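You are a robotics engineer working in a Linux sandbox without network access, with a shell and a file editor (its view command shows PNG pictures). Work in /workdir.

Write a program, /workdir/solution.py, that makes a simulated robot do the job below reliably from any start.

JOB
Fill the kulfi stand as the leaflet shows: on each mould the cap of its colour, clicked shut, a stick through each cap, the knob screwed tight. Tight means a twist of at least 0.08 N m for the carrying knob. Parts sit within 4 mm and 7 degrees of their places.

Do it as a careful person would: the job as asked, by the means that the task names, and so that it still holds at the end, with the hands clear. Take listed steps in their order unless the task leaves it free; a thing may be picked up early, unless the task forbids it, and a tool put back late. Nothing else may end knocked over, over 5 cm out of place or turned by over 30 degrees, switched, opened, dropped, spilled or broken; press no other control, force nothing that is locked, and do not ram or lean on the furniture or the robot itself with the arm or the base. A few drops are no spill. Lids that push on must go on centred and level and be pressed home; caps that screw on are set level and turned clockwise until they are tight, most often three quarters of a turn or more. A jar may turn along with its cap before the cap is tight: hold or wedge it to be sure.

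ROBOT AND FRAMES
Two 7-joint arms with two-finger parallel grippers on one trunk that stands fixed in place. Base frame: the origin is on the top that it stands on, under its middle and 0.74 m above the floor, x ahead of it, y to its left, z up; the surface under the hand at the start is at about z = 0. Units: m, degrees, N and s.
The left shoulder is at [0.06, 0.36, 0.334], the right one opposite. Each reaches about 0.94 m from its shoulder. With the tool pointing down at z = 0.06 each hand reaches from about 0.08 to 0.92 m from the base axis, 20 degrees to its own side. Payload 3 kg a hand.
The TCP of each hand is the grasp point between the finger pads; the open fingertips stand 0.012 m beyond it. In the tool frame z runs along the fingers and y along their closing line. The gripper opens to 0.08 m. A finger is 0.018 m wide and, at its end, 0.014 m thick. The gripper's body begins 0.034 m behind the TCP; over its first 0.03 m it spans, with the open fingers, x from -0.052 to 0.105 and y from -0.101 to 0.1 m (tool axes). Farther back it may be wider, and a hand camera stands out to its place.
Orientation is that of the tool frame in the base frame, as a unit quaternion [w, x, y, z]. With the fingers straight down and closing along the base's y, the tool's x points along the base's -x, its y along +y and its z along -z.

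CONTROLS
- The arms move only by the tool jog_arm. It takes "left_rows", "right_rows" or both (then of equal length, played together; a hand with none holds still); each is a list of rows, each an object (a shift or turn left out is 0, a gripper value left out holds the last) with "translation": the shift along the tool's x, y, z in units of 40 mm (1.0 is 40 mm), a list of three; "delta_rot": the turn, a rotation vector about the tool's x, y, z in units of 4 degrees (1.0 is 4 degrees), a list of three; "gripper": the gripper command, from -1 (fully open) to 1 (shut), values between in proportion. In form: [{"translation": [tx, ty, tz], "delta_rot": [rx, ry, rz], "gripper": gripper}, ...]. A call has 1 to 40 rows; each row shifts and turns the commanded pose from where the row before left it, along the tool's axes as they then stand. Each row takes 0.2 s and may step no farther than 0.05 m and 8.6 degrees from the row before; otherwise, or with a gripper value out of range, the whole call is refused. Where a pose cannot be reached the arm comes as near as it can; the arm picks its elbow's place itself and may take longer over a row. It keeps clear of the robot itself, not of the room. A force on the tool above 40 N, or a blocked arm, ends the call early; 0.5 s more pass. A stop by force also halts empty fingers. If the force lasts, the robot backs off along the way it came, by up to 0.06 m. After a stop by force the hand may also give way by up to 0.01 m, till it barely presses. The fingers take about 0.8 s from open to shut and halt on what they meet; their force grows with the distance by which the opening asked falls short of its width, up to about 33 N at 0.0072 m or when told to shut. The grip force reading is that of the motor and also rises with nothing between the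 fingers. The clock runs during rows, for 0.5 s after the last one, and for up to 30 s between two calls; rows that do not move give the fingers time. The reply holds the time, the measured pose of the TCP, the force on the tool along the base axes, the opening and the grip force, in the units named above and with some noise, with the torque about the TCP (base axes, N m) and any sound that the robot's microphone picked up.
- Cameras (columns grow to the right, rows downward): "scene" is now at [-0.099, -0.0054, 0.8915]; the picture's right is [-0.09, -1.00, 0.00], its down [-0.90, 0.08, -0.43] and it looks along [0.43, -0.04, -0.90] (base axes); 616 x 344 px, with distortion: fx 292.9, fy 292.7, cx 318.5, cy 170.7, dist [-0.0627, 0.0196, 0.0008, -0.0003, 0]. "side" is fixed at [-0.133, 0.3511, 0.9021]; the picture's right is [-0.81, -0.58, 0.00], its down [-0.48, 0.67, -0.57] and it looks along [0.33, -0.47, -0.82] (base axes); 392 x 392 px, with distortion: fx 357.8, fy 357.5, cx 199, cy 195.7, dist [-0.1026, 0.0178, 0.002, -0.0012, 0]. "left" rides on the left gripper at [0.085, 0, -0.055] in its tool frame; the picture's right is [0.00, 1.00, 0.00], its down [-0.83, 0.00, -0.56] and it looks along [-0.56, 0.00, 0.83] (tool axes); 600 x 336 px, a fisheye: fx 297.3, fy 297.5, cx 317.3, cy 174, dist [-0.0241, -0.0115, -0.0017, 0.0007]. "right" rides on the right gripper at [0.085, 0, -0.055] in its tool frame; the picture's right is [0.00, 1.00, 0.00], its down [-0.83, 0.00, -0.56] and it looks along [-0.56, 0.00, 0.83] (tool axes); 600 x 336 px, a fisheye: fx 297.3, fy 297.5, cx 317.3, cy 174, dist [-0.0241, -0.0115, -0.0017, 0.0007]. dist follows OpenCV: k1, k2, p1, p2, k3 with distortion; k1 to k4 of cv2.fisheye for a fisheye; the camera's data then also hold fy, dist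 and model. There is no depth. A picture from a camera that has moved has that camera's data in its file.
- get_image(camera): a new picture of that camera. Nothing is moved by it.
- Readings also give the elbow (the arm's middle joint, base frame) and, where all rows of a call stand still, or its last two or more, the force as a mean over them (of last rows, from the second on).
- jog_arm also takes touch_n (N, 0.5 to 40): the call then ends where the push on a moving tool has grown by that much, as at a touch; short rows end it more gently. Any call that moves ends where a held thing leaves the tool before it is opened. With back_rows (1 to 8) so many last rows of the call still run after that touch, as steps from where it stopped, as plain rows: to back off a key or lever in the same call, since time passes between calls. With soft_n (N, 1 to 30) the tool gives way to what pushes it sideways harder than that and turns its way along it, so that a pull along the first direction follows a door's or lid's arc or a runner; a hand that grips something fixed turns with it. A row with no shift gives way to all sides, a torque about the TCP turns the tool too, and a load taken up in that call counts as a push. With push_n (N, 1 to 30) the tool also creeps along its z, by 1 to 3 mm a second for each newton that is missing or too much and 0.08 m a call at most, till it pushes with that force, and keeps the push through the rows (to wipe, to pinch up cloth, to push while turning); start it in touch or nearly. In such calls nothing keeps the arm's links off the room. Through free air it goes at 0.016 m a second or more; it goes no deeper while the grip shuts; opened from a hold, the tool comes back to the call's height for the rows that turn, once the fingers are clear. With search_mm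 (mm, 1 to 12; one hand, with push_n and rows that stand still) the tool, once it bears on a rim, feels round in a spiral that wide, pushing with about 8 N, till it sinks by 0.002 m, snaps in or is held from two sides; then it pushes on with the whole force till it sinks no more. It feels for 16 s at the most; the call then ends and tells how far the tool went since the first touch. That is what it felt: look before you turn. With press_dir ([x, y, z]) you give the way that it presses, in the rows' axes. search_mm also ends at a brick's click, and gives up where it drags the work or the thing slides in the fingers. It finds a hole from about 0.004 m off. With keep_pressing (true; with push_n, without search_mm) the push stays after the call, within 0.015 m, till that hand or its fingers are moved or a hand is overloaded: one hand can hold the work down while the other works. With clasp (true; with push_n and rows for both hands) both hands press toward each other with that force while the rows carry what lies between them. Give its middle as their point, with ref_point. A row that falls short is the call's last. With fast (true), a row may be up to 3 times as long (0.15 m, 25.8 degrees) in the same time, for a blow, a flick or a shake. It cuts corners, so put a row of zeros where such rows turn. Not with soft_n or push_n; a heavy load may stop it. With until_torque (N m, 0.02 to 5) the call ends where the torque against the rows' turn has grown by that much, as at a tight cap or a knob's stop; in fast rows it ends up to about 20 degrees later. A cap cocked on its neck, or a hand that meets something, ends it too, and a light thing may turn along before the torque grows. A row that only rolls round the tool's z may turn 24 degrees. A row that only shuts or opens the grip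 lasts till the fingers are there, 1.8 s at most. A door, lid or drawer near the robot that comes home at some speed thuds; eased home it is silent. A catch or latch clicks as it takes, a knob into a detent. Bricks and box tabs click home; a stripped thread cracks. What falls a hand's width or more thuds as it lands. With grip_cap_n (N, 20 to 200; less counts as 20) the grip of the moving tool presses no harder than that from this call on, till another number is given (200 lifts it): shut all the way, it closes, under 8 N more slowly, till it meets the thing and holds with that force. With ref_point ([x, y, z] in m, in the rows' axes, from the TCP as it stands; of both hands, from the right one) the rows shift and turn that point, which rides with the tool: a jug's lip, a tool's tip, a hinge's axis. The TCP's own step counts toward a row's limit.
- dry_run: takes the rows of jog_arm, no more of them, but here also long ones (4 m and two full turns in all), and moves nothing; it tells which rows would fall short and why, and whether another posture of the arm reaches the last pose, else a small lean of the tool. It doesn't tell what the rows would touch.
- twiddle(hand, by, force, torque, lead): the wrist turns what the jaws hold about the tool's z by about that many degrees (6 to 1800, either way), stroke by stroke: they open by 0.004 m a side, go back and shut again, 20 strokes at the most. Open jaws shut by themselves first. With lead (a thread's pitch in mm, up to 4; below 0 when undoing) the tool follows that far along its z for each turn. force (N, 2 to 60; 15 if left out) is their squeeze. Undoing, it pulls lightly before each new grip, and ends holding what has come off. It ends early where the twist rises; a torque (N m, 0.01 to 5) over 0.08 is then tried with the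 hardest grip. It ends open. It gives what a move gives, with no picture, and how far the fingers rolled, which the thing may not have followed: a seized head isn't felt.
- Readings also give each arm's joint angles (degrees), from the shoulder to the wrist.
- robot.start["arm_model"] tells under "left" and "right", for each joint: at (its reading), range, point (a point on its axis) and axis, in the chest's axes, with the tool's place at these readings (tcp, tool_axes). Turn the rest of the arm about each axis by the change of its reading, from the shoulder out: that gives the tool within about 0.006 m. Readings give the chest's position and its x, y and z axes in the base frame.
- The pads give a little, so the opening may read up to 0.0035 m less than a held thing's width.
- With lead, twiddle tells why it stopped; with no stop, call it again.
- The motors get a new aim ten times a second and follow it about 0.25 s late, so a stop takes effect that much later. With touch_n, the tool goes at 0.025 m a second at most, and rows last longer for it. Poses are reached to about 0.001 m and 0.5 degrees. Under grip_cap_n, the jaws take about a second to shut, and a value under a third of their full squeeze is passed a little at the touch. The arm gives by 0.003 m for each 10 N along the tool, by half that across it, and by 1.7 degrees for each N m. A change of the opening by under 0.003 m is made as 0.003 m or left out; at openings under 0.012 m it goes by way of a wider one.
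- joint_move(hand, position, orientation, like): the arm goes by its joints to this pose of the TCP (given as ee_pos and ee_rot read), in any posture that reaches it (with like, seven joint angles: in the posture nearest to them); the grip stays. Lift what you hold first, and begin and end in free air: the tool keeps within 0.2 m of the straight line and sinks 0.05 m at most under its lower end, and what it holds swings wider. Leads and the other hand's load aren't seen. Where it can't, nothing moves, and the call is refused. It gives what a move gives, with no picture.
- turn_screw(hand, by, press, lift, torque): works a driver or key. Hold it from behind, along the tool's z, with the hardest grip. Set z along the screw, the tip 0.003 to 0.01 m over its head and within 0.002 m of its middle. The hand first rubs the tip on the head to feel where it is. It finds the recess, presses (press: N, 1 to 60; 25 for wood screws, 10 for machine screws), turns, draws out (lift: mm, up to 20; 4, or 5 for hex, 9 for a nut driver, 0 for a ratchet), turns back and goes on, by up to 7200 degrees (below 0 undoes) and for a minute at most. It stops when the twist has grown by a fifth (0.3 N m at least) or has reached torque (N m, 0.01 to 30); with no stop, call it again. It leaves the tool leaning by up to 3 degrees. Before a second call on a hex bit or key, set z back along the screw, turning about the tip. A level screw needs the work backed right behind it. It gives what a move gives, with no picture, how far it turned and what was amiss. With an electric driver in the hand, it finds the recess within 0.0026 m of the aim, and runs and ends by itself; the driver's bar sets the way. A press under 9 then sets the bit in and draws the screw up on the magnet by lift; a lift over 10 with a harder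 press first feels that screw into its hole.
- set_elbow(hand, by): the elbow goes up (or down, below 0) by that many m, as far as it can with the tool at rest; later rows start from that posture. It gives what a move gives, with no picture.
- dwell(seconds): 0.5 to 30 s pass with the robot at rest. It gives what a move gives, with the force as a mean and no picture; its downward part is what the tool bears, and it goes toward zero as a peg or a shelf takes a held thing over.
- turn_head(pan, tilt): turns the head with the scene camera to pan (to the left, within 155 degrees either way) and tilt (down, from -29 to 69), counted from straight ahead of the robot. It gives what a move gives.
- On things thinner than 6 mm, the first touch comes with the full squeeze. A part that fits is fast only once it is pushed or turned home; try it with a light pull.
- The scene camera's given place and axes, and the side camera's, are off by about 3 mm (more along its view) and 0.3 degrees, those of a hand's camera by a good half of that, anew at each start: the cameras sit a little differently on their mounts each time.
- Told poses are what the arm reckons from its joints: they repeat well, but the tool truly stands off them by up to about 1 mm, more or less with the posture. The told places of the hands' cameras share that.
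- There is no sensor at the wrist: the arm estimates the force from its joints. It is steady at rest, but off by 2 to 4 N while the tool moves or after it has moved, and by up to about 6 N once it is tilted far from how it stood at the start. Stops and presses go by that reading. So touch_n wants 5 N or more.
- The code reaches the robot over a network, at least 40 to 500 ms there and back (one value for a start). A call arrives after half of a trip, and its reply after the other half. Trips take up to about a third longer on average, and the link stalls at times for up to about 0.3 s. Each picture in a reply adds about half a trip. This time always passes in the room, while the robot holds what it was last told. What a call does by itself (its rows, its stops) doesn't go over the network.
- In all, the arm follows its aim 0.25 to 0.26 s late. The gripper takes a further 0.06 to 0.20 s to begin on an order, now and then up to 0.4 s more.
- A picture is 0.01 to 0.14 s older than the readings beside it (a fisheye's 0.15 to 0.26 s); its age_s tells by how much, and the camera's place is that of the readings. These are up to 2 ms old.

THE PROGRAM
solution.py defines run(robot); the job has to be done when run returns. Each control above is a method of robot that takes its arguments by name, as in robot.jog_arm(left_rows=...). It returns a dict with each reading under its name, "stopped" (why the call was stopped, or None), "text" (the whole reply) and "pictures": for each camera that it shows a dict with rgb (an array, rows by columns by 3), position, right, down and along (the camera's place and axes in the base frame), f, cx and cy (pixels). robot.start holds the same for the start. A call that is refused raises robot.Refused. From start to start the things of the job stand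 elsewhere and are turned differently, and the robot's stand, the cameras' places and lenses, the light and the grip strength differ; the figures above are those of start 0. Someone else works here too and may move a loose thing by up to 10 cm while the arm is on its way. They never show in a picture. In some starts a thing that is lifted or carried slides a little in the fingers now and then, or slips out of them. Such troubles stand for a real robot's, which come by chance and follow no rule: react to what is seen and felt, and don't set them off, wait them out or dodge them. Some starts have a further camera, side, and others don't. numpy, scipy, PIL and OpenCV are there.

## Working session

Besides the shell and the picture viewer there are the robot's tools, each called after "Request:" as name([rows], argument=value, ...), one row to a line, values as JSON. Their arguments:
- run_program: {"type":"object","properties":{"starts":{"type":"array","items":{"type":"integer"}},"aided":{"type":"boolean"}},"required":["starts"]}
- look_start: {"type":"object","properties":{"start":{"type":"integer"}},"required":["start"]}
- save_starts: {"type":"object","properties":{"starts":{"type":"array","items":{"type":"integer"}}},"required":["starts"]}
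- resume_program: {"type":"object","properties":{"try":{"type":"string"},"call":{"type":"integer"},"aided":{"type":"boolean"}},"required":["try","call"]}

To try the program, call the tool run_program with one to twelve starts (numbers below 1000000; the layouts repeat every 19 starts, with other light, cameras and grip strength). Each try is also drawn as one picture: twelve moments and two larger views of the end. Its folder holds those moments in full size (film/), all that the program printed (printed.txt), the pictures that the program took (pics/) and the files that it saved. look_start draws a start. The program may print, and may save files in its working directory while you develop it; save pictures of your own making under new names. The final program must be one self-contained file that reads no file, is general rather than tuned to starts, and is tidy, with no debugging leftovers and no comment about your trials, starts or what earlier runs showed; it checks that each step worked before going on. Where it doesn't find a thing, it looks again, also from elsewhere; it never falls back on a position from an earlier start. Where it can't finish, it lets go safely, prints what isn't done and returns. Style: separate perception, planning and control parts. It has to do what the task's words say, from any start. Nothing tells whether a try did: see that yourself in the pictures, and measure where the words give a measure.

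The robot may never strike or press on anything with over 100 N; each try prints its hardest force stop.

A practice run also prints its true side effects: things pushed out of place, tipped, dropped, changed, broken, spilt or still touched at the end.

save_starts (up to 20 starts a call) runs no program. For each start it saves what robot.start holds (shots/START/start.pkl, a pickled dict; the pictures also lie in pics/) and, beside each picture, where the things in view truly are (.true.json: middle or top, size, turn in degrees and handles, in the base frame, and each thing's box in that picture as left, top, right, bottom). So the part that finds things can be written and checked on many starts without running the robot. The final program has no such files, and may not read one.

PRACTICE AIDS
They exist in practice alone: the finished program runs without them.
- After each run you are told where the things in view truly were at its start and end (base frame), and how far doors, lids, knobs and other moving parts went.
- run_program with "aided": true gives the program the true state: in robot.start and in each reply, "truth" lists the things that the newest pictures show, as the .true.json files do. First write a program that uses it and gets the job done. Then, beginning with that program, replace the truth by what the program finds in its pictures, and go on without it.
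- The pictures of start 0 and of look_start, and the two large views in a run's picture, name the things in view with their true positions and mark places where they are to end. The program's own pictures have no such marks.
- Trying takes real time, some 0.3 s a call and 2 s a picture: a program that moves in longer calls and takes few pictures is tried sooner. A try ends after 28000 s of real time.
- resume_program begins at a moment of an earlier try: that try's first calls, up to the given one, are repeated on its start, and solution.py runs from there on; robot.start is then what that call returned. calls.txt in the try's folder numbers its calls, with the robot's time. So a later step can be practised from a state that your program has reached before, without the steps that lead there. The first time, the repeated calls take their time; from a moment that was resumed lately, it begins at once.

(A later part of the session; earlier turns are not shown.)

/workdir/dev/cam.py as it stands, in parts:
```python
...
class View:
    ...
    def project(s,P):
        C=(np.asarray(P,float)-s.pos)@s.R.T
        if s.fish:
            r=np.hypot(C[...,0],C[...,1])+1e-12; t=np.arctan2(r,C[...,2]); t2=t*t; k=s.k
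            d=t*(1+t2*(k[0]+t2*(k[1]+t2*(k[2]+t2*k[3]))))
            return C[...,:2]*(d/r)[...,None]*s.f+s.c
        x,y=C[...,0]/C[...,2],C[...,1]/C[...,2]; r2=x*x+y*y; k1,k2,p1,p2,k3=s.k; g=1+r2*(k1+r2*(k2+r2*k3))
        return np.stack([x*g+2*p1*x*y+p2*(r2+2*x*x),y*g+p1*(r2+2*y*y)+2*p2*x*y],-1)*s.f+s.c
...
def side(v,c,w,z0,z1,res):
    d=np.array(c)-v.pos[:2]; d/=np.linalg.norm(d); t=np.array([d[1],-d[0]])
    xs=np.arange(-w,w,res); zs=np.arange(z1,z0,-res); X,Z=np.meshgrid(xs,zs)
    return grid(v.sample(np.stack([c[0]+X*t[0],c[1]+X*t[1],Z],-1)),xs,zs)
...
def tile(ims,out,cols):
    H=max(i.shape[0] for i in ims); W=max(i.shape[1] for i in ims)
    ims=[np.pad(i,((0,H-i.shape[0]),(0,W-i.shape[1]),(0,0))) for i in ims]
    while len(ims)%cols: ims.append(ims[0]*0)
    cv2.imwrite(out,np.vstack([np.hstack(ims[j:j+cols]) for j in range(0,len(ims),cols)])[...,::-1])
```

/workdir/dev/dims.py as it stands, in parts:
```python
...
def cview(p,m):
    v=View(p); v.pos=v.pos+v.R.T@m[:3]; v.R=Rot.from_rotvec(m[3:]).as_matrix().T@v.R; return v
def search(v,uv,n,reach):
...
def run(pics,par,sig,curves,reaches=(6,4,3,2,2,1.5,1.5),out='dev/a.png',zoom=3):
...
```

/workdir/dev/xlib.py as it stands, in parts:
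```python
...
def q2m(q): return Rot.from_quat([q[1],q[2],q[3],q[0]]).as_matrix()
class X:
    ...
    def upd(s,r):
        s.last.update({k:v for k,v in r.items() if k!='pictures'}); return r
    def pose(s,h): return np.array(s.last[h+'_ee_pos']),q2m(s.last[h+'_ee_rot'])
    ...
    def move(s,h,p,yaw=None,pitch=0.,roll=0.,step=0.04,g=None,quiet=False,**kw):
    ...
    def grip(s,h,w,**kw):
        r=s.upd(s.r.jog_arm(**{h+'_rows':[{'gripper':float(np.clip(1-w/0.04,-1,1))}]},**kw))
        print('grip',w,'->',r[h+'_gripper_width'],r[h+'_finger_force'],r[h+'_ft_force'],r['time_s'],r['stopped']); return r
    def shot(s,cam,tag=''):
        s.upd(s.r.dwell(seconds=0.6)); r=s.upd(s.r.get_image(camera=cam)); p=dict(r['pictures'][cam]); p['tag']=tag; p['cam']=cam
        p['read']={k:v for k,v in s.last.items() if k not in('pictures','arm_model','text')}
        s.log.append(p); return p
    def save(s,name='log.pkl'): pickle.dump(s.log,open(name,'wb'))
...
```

View /workdir/dev/a.png

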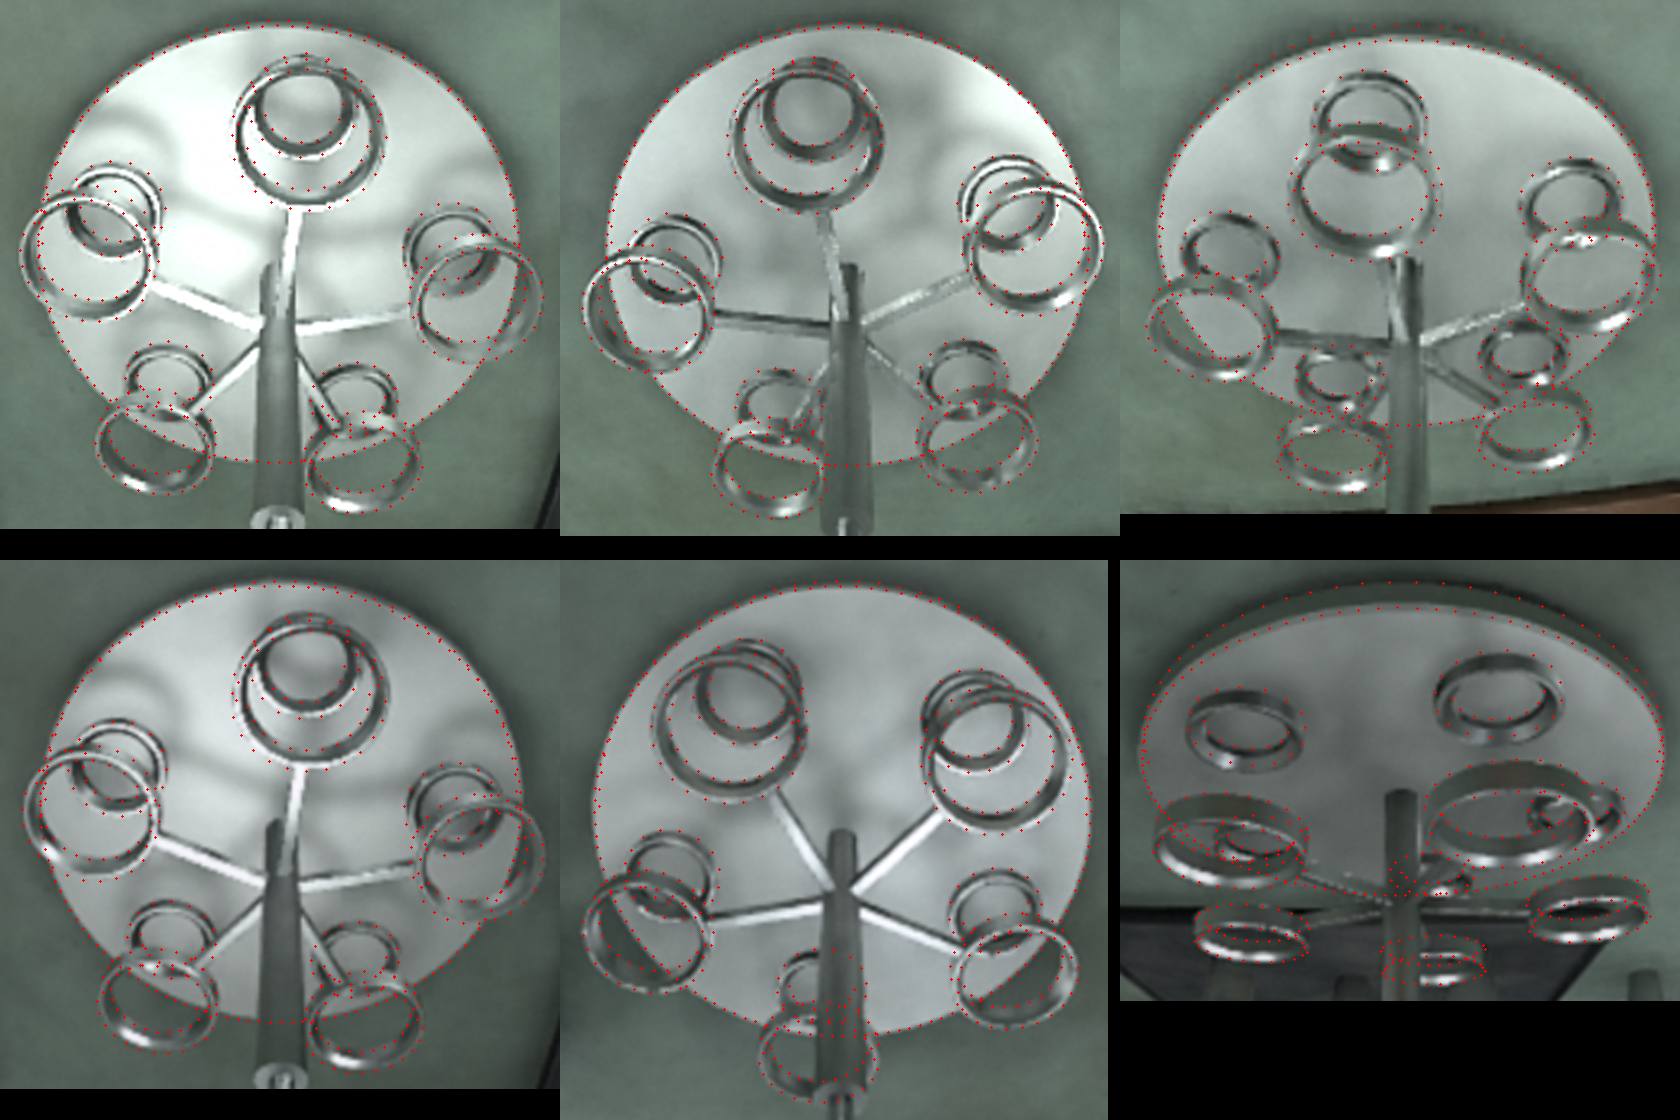

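```bash
cd /workdir; cat > dev/dims3.py <<'E'
import sys; sys.path.insert(0,'dev')
from dims import *
L=pickle.load(open('runs/006_start0/log.pkl','rb')); P0=pickle.load(open('dev/par0.pkl','rb')); M={k:P0[k] for k in mount}
def V(i): p=L[i]; return cview(p,np.array([M[p['cam'][0]+str(k)] for k in range(6)]))
def mould(p):
    c=np.array([p['x'],p['y']]); return [(c,p['ro'],p['zt'],'all',40),(c,p['r1'],p['z1'],'near',30),(c,p['r2'],p['z2'],'near',30)]
par=dict(M,x=0.303,y=0.115,ro=0.0207,zt=0.092,r1=0.021,z1=0.075,r2=0.0185,z2=0.056)
par,ims=run([L[i] for i in(6,7,8,9,10)],par,{k:0.003 for k in par if k not in M},mould,(8,8,6,4,3,2,2),zoom=400); mc=(par['x'],par['y'])
out=[ims[1],ims[3],ims[4]]
def cap(p):
    c=np.array([p['x'],p['y']]); return [(c,p['ro'],p['zt'],'all',40),(c,0.025,p['z0'],'near',30),(c,p['rb'],p['zb'],'near',15),(c,p['rb'],p['zt'],'near',15)]
par=dict(M,x=0.337,y=-0.384,ro=0.0245,zt=0.017,z0=0.004,rb=0.008,zb=0.027)
par,ims=run([L[i] for i in(22,23,26,27,28)],par,{k:0.003 for k in par if k not in M},cap,(6,4,3,2,2),zoom=400); cc=(par['x'],par['y'])
out+=[ims[3]]
def knob(p):
    c=np.array([p['x'],p['y']]); return [(c,p['ro'],p['zt'],'far',30),(c,p['ro'],p['z0'],'near',30)]
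par=dict(M,x=0.346,y=-0.487,ro=0.0165,zt=0.033,z0=0.024)
par,ims=run([L[i] for i in(19,22,23,24,26,30)],par,{k:0.005 for k in par if k not in M},knob,(10,8,6,4,3,2,2),zoom=400); kc=(par['x'],par['y'])
out+=[ims[3],ims[2],ims[5]]
tile(out,'dev/a.png',4)
L5=pickle.load(open('runs/005_start0/log.pkl','rb')); v5=cview(L5[3],np.array([M['r'+str(k)] for k in range(6)]))
tile([side(V(10),mc,0.05,0,0.1,0.0002),side(V(25),kc,0.03,-0.01,0.05,0.00012),side(v5,(kc[0]+0.002,kc[1]+0.001),0.03,-0.01,0.05,0.00012),side(V(28),cc,0.03,-0.02,0.04,0.00012),side(V(17),(P0['x'],P0['y']),0.025,0.11,0.16,0.0001),side(V(28),(0.439,-0.391),0.03,0.0,0.06,0.00012)],'dev/b.png',3)
E
python3 dev/dims3.py
```

```text
{'x': 302.67, 'y': 115.19, 'ro': 21.17, 'zt': 90.26, 'z1': 74.62, 'z2': 54.48} med 0.3151428103307815
{'x': 336.64, 'y': -381.62, 'ro': 24.53, 'zt': 15.21, 'z0': 3.67, 'rb': 7.82, 'zb': 27.73} med 0.6912248388578937
{'x': 347.57, 'y': -486.39, 'ro': 16.47, 'zt': 32.92, 'z0': 23.04} med 0.47714545364301075
```

View /workdir/dev/a.png

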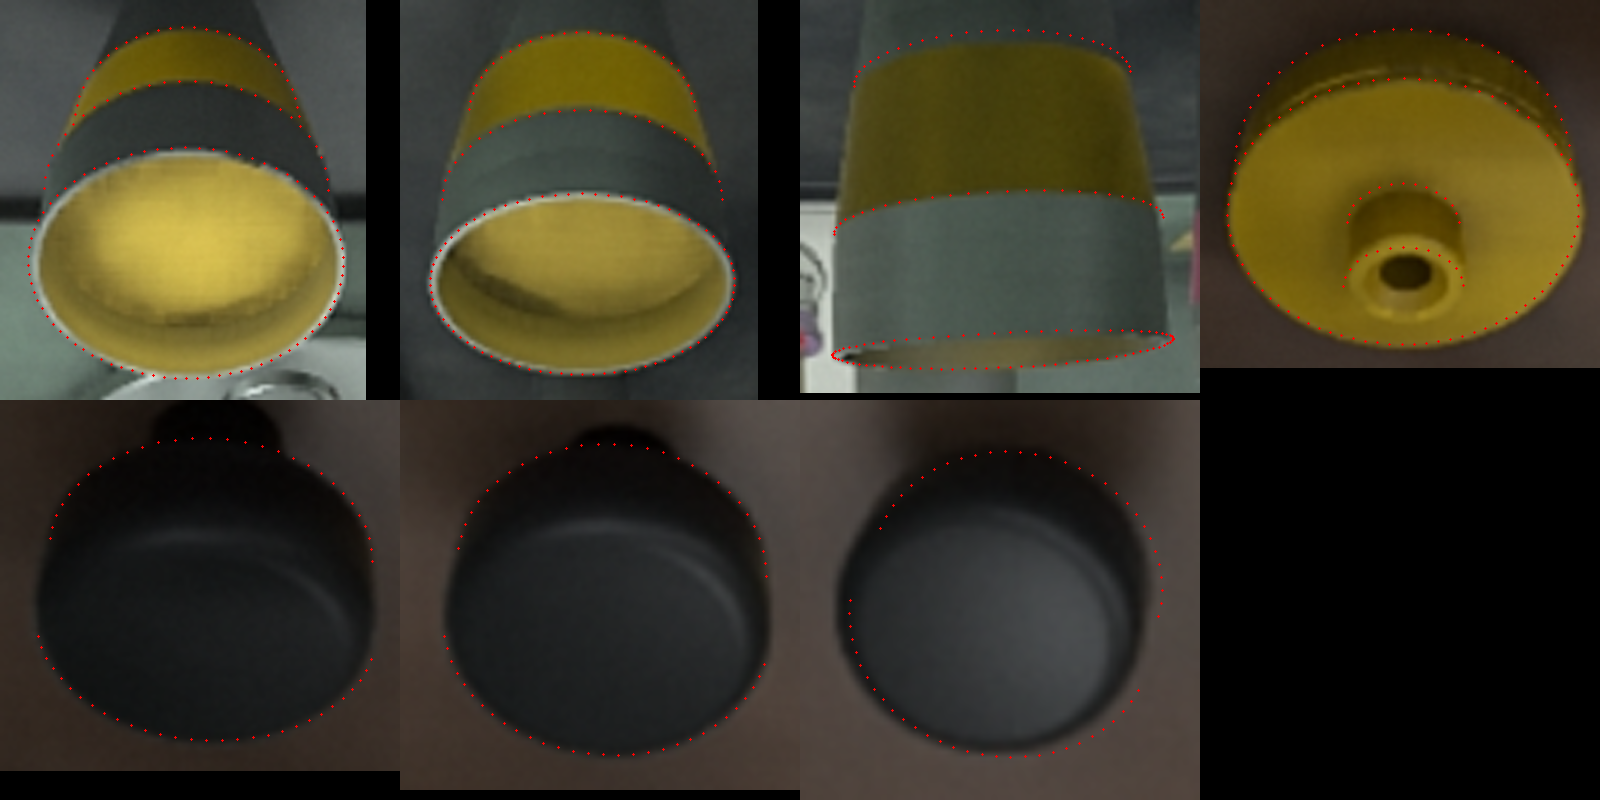

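View /workdir/dev/b.png

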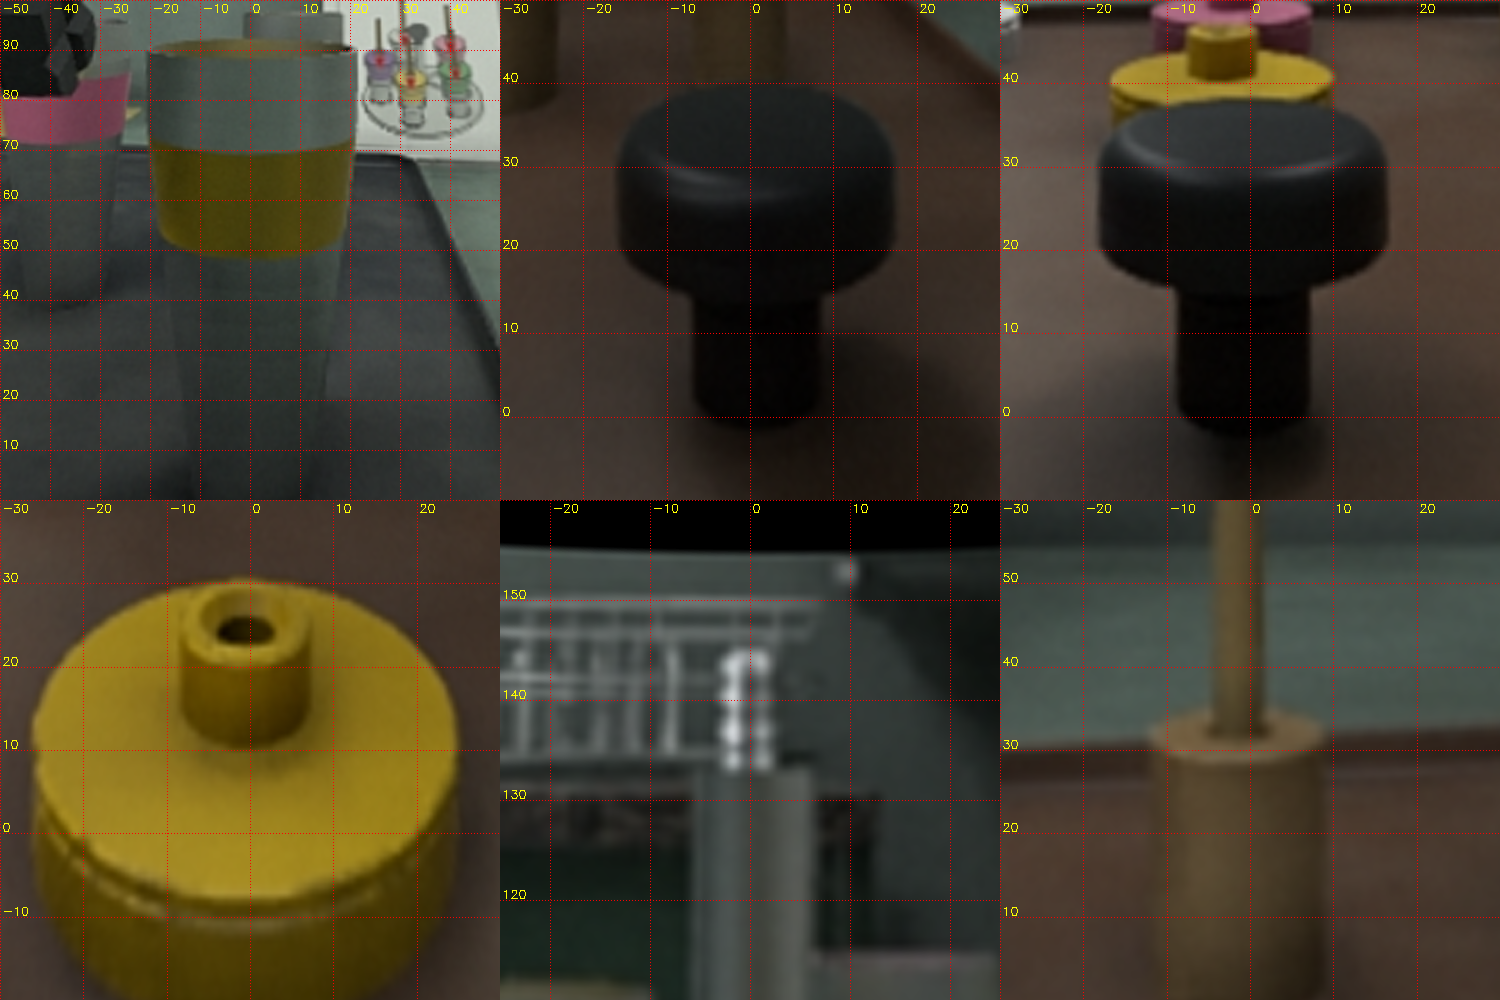

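```bash
cd /workdir; cat > dev/fing.py <<'E'
import sys; sys.path.insert(0,'dev')
from cam import *
from xlib import q2m
np.set_printoptions(precision=4,suppress=True,linewidth=200)
acc={'left':[],'right':[]}
for i in range(19):
    d=pickle.load(open(f'shots/{i}/start.pkl','rb'))
    for h in acc:
        v=View(d['pictures'][h]); R=q2m(d[h+'_ee_rot']); p=np.array(d[h+'_ee_pos'])
        acc[h].append(np.r_[R.T@(v.pos-p),(v.R@R).ravel()])
for h in acc: print(h,np.mean(acc[h],0),np.std(acc[h],0),sep='\n')
L=pickle.load(open('runs/006_start0/log.pkl','rb')); ims=[]
for p in (L[3],L[23]):
    v=View(p); h=p['cam']; R=q2m(p['read'][h+'_ee_rot']); t=np.array(p['read'][h+'_ee_pos'])
    for s,u0 in((-1,110),(1,405)):
        im=cv2.resize((255*(v.rgb[236:336,u0:u0+120]/255)**0.6).astype(np.uint8),None,fx=6,fy=6,interpolation=cv2.INTER_CUBIC)
        for x in(-.009,.009):
            for y in(.04,.054):
                for z in(.012,-.006):
                    q=(v.project(t+R@[x,s*y,z])-[u0,236]+.5)*6; cv2.circle(im,(int(q[0]),int(q[1])),3,(255,0,0) if z>0 else(0,0,255),-1)
        ims.append(im)
tile(ims,'dev/a.png',2)
E
python3 dev/fing.py
```

```text
left
[ 0.0852 -0.0001 -0.0562 -0.0001  1.     -0.     -0.8268 -0.0001 -0.5625 -0.5625 -0.0001  0.8268]
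[0.0002 0.0002 0.0003 0.0011 0.     0.0008 0.0006 0.0009 0.0009 0.0009 0.0009 0.0006]
right
[ 0.0851 -0.0001 -0.0535 -0.0003  1.     -0.0001 -0.8269 -0.0003 -0.5624 -0.5624 -0.0001  0.8269]
[0.0003 0.0002 0.0003 0.0009 0.     0.0009 0.0006 0.001  0.0009 0.0009 0.0009 0.0006]
```

View /workdir/dev/a.png

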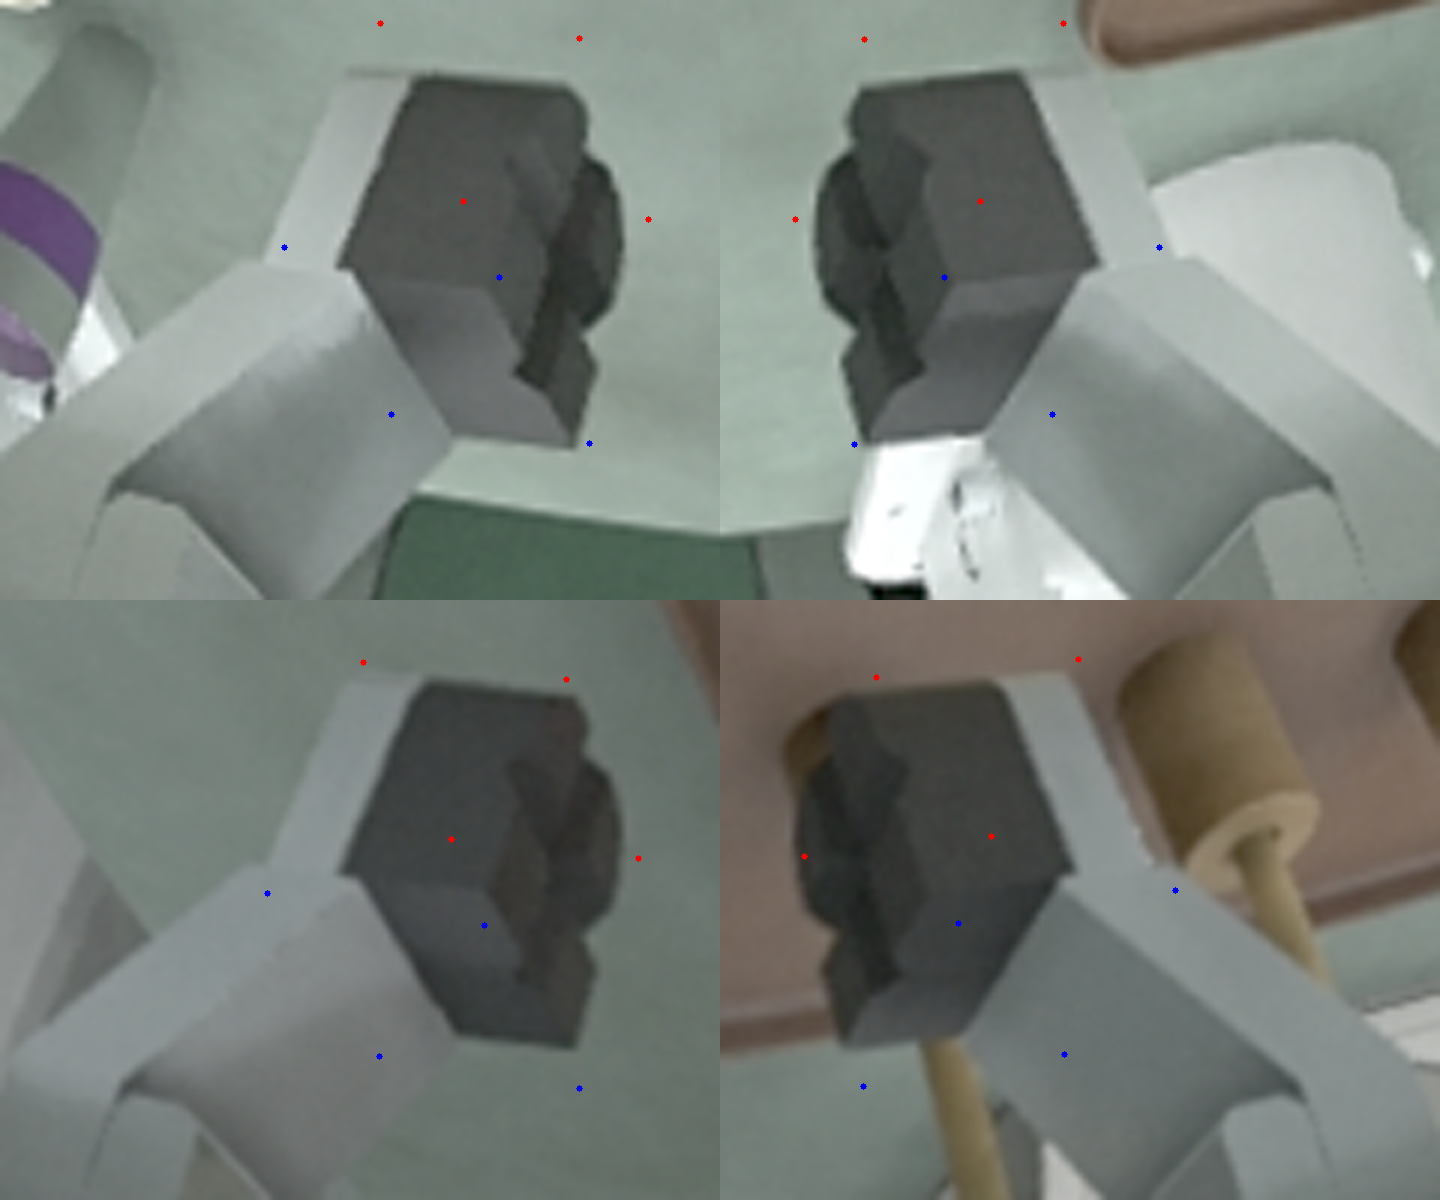

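```bash
cd /workdir; cat > dev/fing2.py <<'E'
import sys; sys.path.insert(0,'dev')
from dims import *
from scipy.optimize import least_squares
CAMR=np.array([[0,1,0],[-0.8269,0,-0.5624],[-0.5624,0,0.8269]])
def segs(g,half):
    xa,zt,zb,y1,ys,zs=g; out=[]
    for s in(-1,1):
        for a,b in(((xa,.002,zt),(xa,y1-.001,zt)),((xa,y1,zt-.0015),(xa,y1,zb+.0015)),((xa-.002,ys,zb),(-xa+.002,ys,zb)),((-xa,.002,zs),(-xa,y1-.002,zs))):
            t=np.linspace(0,1,10)[:,None]; P=np.array(a)*(1-t)+np.array(b)*t; P[:,1]=(P[:,1]+half)*s; T=(np.array(b)-a)*[1,s,1]; out.append((P,np.tile(T/np.linalg.norm(T),(10,1))))
    return np.vstack([o[0] for o in out]),np.vstack([o[1] for o in out])
pics=[]
import glob
for f in sorted(glob.glob('shots/*/start.pkl'),key=lambda s:int(s.split('/')[1])):
    d=pickle.load(open(f,'rb'))
    for h in('left','right'):
        v=View(d['pictures'][h]); v.R=CAMR; v.half=d[h+'_gripper_width']/2; pics.append(v)
N=len(pics); g=np.array([.0088,.0095,-.007,.0095,.009,-.007]); D=np.zeros((N,3)); nom=np.array([.085,0,-.055])
for reach in(8,6,4,3,2,2,2):
    data=[]
    for v,d in zip(pics,D):
        v.pos=nom+d; P,T=segs(g,v.half); uv=v.project(P); t=v.project(P+1e-4*T)-uv; t/=np.linalg.norm(t,axis=1)[:,None]; n=np.stack([t[:,1],-t[:,0]],1)
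        o,s=search(v,uv,n,reach); data.append((uv+o[:,None]*n,n,np.clip(s/15,0,1)**2))
    def res1(g,d,i):
        v=pics[i]; v.pos=nom+d; tg,n,w=data[i]; return ((v.project(segs(g,v.half)[0])-tg)*n).sum(1)*np.sqrt(w)
    for _ in range(3):
        for i in range(N): D[i]=least_squares(lambda d:res1(g,d/1000,i),D[i]*1000,loss='cauchy',f_scale=reach/4).x/1000
        D-=D.mean(0)
        g=least_squares(lambda gg:np.r_[np.concatenate([res1(gg/1000,D[i],i) for i in range(N)]),(gg[0]-8.8)*30,(gg[2]-gg[5])*0],g*1000,loss='cauchy',f_scale=reach/4).x/1000
print(g*1000,np.median([np.median(abs(res1(g,D[i],i))) for i in range(N)]))
print(D[0::2].mean(0)*1000,D[0::2].std(0)*1000,D[1::2].mean(0)*1000,D[1::2].std(0)*1000); print((D[:8]*1000).round(2))
ims=[]
for i in(0,5,15,17):
    v=pics[i]; v.pos=nom+D[i]; uv=v.project(segs(g,v.half)[0])
    for u0 in(140,405):
        im=cv2.resize((255*(v.rgb[236:320,u0:u0+90]/255)**0.6).astype(np.uint8),None,fx=4,fy=4,interpolation=cv2.INTER_CUBIC)
        for q in(uv-[u0,236]+.5)*4-.5: cv2.circle(im,(int(round(q[0])),int(round(q[1]))),1,(255,0,0),-1)
        ims.append(im)
tile(ims,'dev/a.png',4)
E
python3 dev/fing2.py
```

```text
[ 8.7978 10.3471 -5.6909  9.6195  7.6109 -4.6745] 0.24908596609784026
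[-0.148  -0.1106  0.016 ] [1.7378 1.111  1.8082] [ 0.148   0.1106 -0.016 ] [1.2735 1.1447 1.7401]
[[-0.82  0.06  1.08]
 [ 0.9   0.73  0.2 ]
 [-1.79  0.8   3.93]
 [-1.68 -2.86  3.28]
 [-0.11 -0.17  0.27]
 [-2.12  2.61  1.7 ]
 [-0.33  0.29  0.66]
 [ 0.63 -0.47 -0.25]]
```

View /workdir/dev/a.png

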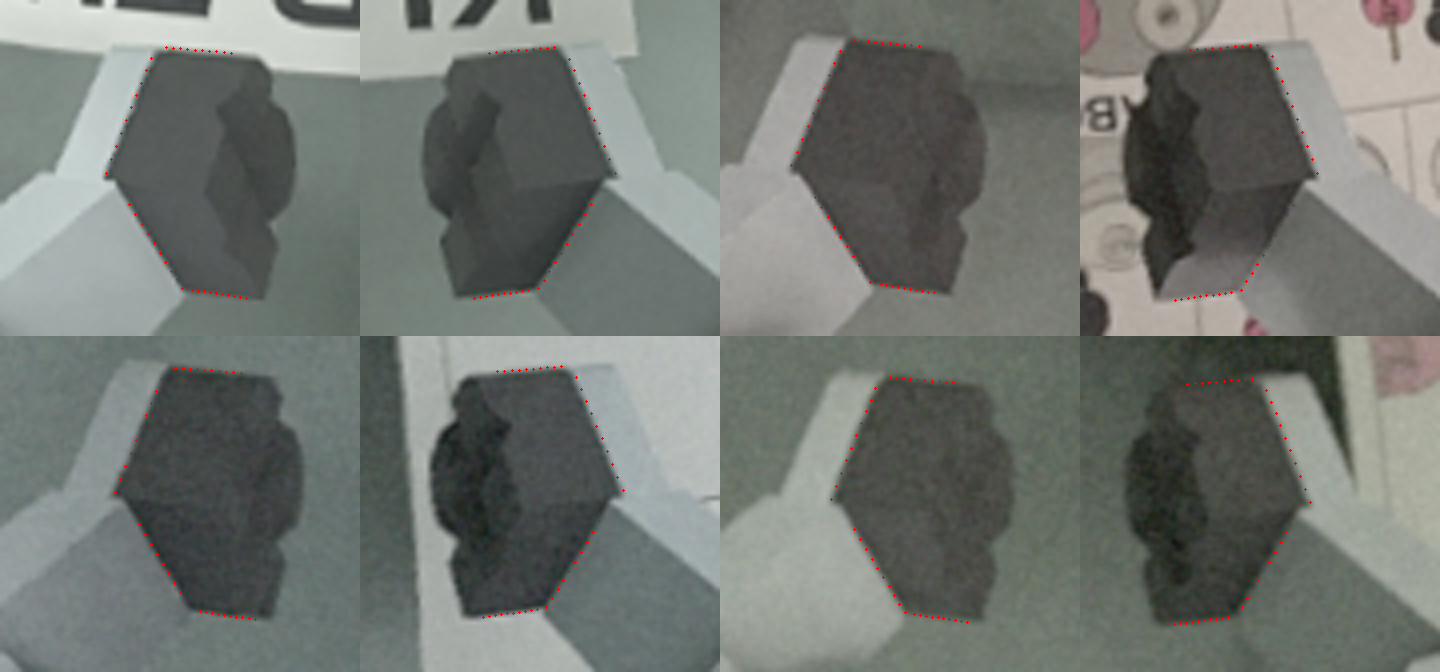

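```bash
cd /workdir; cat > dev/e5.py <<'E'
def run(robot):
    x=X(robot); sx,sy=0.3416,-0.0787; a=np.radians(172.4); rx,ry=sx+0.064*np.cos(a),sy+0.064*np.sin(a)
    def show(h,r,tag):
        extra=[l for l in r['text'].split('\n') if not l.startswith(('left_','right_','time_s','chest','head','left joints','right joints'))]
        print(tag,'t',r['time_s'],r[h+'_ee_pos'],'F',r[h+'_ft_force'],'T',r[h+'_torque'],'w',r[h+'_gripper_width'],r[h+'_finger_force'],'stop',r['stopped'],extra,[k for k in r if not k.startswith(('left','right','chest','head'))][3:])
    def go(h,p,yaw,tag=None,**kw):
        r=x.move(h,p,yaw,quiet=True,**kw)
        if tag: show(h,r,tag)
    def tr(h,*names):
        x.shot(h)
        for t in x.last['truth']:
            if any(n in t['name'] for n in names) and np.hypot(t['centre'][0]-sx,t['centre'][1]-sy)<0.1: print('   truth',len(x.log)-1,{k:v for k,v in t.items() if k!='box'})
    def push(h,n,k=8,**kw): show(h,x.upd(robot.jog_arm(**{h+'_rows':[{}]*k},push_n=n,**kw)),f'push {n} {kw}')
    try:
        h='left'
        go(h,[0.303,0.115,0.3],0); go(h,[0.303,0.115,0.12],0); go(h,[0.303,0.115,0.083],0,'at mould',step=0.01); x.grip(h,0); x.shot(h)
        go(h,[0.303,0.115,0.2],0,'lifted',step=0.02); go(h,[rx,ry,0.2],-7.6,step=0.02); go(h,[rx,ry,0.15],-7.6); go(h,[rx,ry,0.15],-7.6,'hover'); tr(h,'mango')
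        go(h,[rx,ry,0.10],-7.6,'in',step=0.005,touch_n=6); go(h,[rx,ry,0.08],-7.6,'seat',step=0.002,touch_n=6); tr(h,'mango')
        x.grip(h,0.06); go(h,[rx,ry,0.2],-7.6); tr(h,'mango','stand'); go(h,[0.4,0.3,0.25],0)
        h='right'
        go(h,[0.36,-0.384,0.2],0); go(h,[0.337,-0.384,0.06],0); go(h,[0.337,-0.384,0.06],0); x.shot(h); go(h,[0.337,-0.384,0.019],0,'at cap',step=0.01); x.grip(h,0); x.shot(h)
        go(h,[0.337,-0.384,0.06],0,'lifted');go(h,[0.34,-0.3,0.2],0); go(h,[rx,ry,0.2],-7.6); go(h,[rx,ry,0.135],-7.6); go(h,[rx,ry,0.135],-7.6,'hover'); tr(h,'yellow')
        go(h,[rx,ry,0.09],-7.6,'touch',step=0.002,touch_n=5); tr(h,'yellow')
        for n in(5,10,15,20,25,30): push(h,n)
        tr(h,'yellow'); x.grip(h,0.07); go(h,[rx,ry,0.2],-7.6); tr(h,'yellow','mango','stand')
        kx,ky=0.3475,-0.4872
        go(h,[0.36,-0.48,0.2],0); go(h,[kx,ky,0.07],0);go(h,[kx,ky,0.07],0); x.shot(h); go(h,[kx,ky,0.029],0,'at knob',step=0.01); x.grip(h,0); x.shot(h)
        go(h,[kx,ky,0.08],0,'lifted'); go(h,[0.35,-0.4,0.22],0); go(h,[sx,sy,0.22],0); go(h,[sx,sy,0.19],0); go(h,[sx,sy,0.19],0,'hover'); tr(h,'knob')
        go(h,[sx,sy,0.15],0,'touch',step=0.002,touch_n=5); tr(h,'knob')
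        for i in range(3):
            r=x.upd(robot.twiddle(hand=h,by=720,force=20,torque=0.12,lead=1.25)); show(h,r,'twiddle'); tr(h,'knob','stand')
        x.yaw[h]=float(np.degrees(np.arctan2(-x.pose(h)[1][1,0],-x.pose(h)[1][0,0])))
        x.grip(h,0.06); go(h,[sx,sy,0.23],0); x.shot(h)
        go(h,[0.432,-0.341,0.22],90,g=0.25); go(h,[0.432,-0.341,0.17],90);go(h,[0.432,-0.341,0.17],90); x.shot(h); go(h,[0.432,-0.341,0.138],90,'at stick',step=0.01); x.grip(h,0); x.shot(h)
        go(h,[0.432,-0.341,0.2],90,'lifted',step=0.01); go(h,[0.432,-0.341,0.31],90); go(h,[rx,ry,0.31],-7.6); go(h,[rx,ry,0.26],-7.6);go(h,[rx,ry,0.26],-7.6,'hover'); tr(h,'stick')
        go(h,[rx,ry,0.22],-7.6,'touch',step=0.002,touch_n=6); tr(h,'stick')
        for z in(0.2,0.18,0.16,0.13):
            go(h,[rx,ry,z],-7.6,'down',step=0.004,touch_n=10)
        tr(h,'stick'); x.grip(h,0.03); go(h,[rx,ry,0.24],-7.6); tr(h,'stick','yellow','mango','stand')
    finally:
        x.save()
E
cat dev/xlib.py dev/kin.py dev/e5.py > solution.py
```

```text
(no output)
```

Request:
run_program(starts=[0], aided=true)

```text
start 0: the program ran to its end; ended at 174 s after 113 calls; force stops 0; side effects: none; picture: runs/007_start0/film.png
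truly, at the start (base frame, m): kulfi stand middle [0.342, -0.079, 0.074], turned -169.0 degrees; mango mould middle [0.303, 0.115, 0.048], turned -90.0 degrees; bamboo stick middle [0.426, -0.292, 0.074], turned -83.0 degrees; pista mould middle [0.443, 0.275, 0.048], turned -90.0 degrees; bamboo stick middle [0.432, -0.341, 0.074], turned -83.0 degrees; rose mould middle [0.378, 0.185, 0.048], turned -90.0 degrees; bamboo stick middle [0.439, -0.391, 0.074], turned -83.0 degrees; malai mould middle [0.448, 0.115, 0.048], turned 121.0 degrees; bamboo stick middle [0.445, -0.441, 0.074], turned -83.0 degrees; jamun mould middle [0.164, 0.201, 0.044], turned 107.0 degrees; bamboo stick middle [0.451, -0.49, 0.074], turned -83.0 degrees; yellow mould cap middle [0.337, -0.384, 0.016], turned -83.0 degrees; green mould cap middle [0.248, -0.4, 0.016], turned -83.0 degrees; pink mould cap middle [0.331, -0.299, 0.016], turned -83.0 degrees; white mould cap middle [0.243, -0.315, 0.016], turned -83.0 degrees; purple mould cap middle [0.264, -0.483, 0.016], turned -83.0 degrees
truly, at the end (base frame, m): kulfi stand middle [0.342, -0.079, 0.074], turned -169.0 degrees; mango mould middle [0.279, -0.071, 0.056], turned -92.0 degrees; bamboo stick middle [0.426, -0.292, 0.074], turned -83.0 degrees; pista mould middle [0.443, 0.275, 0.048], turned -90.0 degrees; bamboo stick middle [0.432, -0.342, 0.074], turned -83.0 degrees; rose mould middle [0.378, 0.185, 0.048], turned -90.0 degrees; bamboo stick middle [0.439, -0.391, 0.074], turned -83.0 degrees; malai mould middle [0.448, 0.115, 0.048], turned 121.0 degrees; bamboo stick middle [0.445, -0.441, 0.074], turned -83.0 degrees; jamun mould middle [0.164, 0.201, 0.044], turned 107.0 degrees; bamboo stick middle [0.451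, -0.49, 0.074], turned -83.0 degrees; yellow mould cap middle [0.279, -0.071, 0.102], turned -82.0 degrees; green mould cap middle [0.248, -0.4, 0.016], turned -83.0 degrees; pink mould cap middle [0.331, -0.299, 0.016], turned -83.0 degrees; white mould cap middle [0.243, -0.315, 0.016], turned -83.0 degrees; purple mould cap middle [0.264, -0.483, 0.016], turned -83.0 degrees
ck t 138.9 [0.3398, -0.0791, 0.2136] F [0.2, -0.1, -0.5] T [-0.02, 0.07, 0.05] w 0.0296 0.0 stop None ['right hand out of reach, approached as far as the arm can: row 1 (row 1: joint 2, 7 at its end (1 is at the shoulder); short by 0.01 m and 5.0 degrees)'] ['truth', 'pictures']
grip 0 -> 0.0 25.8 [0.1, 0.7, 0.9] 140.1 None
lifted t 142.2 [0.3385, -0.0786, 0.213] F [0.0, -0.4, 1.6] T [0.04, 0.14, -0.03] w 0.0 25.9 stop None ['right hand out of reach, approached as far as the arm can: row 1 (row 1: joint 2, 7 at its end (1 is at the shoulder); short by 0.01 m and 5.0 degrees)'] ['truth', 'pictures']
hover t 151.3 [0.2744, -0.0482, 0.2695] F [0.5, -1.8, -0.6] T [0.26, -0.06, -0.06] w 0.0 25.2 stop None ['right hand out of reach, approached as far as the arm can: row 1 (row 1: joint 2, 7 at its end (1 is at the shoulder); short by 0.006 m and 7.0 degrees)'] ['truth', 'pictures']
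touch t 158.8 [0.2371, -0.0467, 0.2531] F [0.1, -1.9, 1.7] T [0.26, -0.01, 0.03] w 0.0 26.0 stop None [] ['truth', 'pictures']
down t 160.9 [0.2372, -0.0467, 0.2531] F [0.1, -1.9, 1.4] T [0.27, -0.01, 0.03] w 0.0 25.9 stop None ['right hand out of reach, approached as far as the arm can: row 1 (row 1: joint 2, 7 at its end (1 is at the shoulder); short by 0.004 m and 1.0 degrees)'] ['truth', 'pictures']
down t 161.7 [0.2362, -0.0465, 0.2523] F [0.4, -0.8, 1.9] T [0.24, 0.06, -0.07] w 0.0 25.4 stop None ['right hand out of reach, approached as far as the arm can: row 1 (row 1: joint 2, 7 at its end (1 is at the shoulder); short by 0.004 m and 1.0 degrees)'] ['truth', 'pictures']
down t 162.5 [0.2361, -0.0465, 0.2513] F [0.3, -0.8, 2.4] T [0.15, 0.07, -0.04] w 0.0 25.7 stop None ['right hand out of reach, approached as far as the arm can: row 1 (row 1: joint 2, 7 at its end (1 is at the shoulder); short by 0.003 m and 1.0 degrees)'] ['truth', 'pictures']
down t 169.7 [0.2149, -0.0524, 0.2004] F [-0.3, -1.0, 0.6] T [0.08, 0.03, 0.09] w 0.0 25.7 stop None [] ['truth', 'pictures']
grip 0.03 -> 0.03 0.0 [-0.1, -1.0, 1.1] 172.2 None
   truth 23 {'name': 'kulfi stand', 'centre': [0.342, -0.079, 0.074], 'size': [0.184, 0.184, 0.147], 'yaw': -169.0, 'tilt': 0, 'foot_top_z': [0.0, 0.147]}
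   truth 23 {'name': 'mango mould', 'centre': [0.279, -0.071, 0.056], 'size': [0.042, 0.042, 0.088], 'yaw': -92.0, 'tilt': 0, 'foot_top_z': [0.012, 0.1]}
   truth 23 {'name': 'yellow mould cap', 'centre': [0.279, -0.071, 0.102], 'size': [0.05, 0.05, 0.023], 'yaw': -82.0, 'tilt': 0, 'foot_top_z': [0.09, 0.113]}
```

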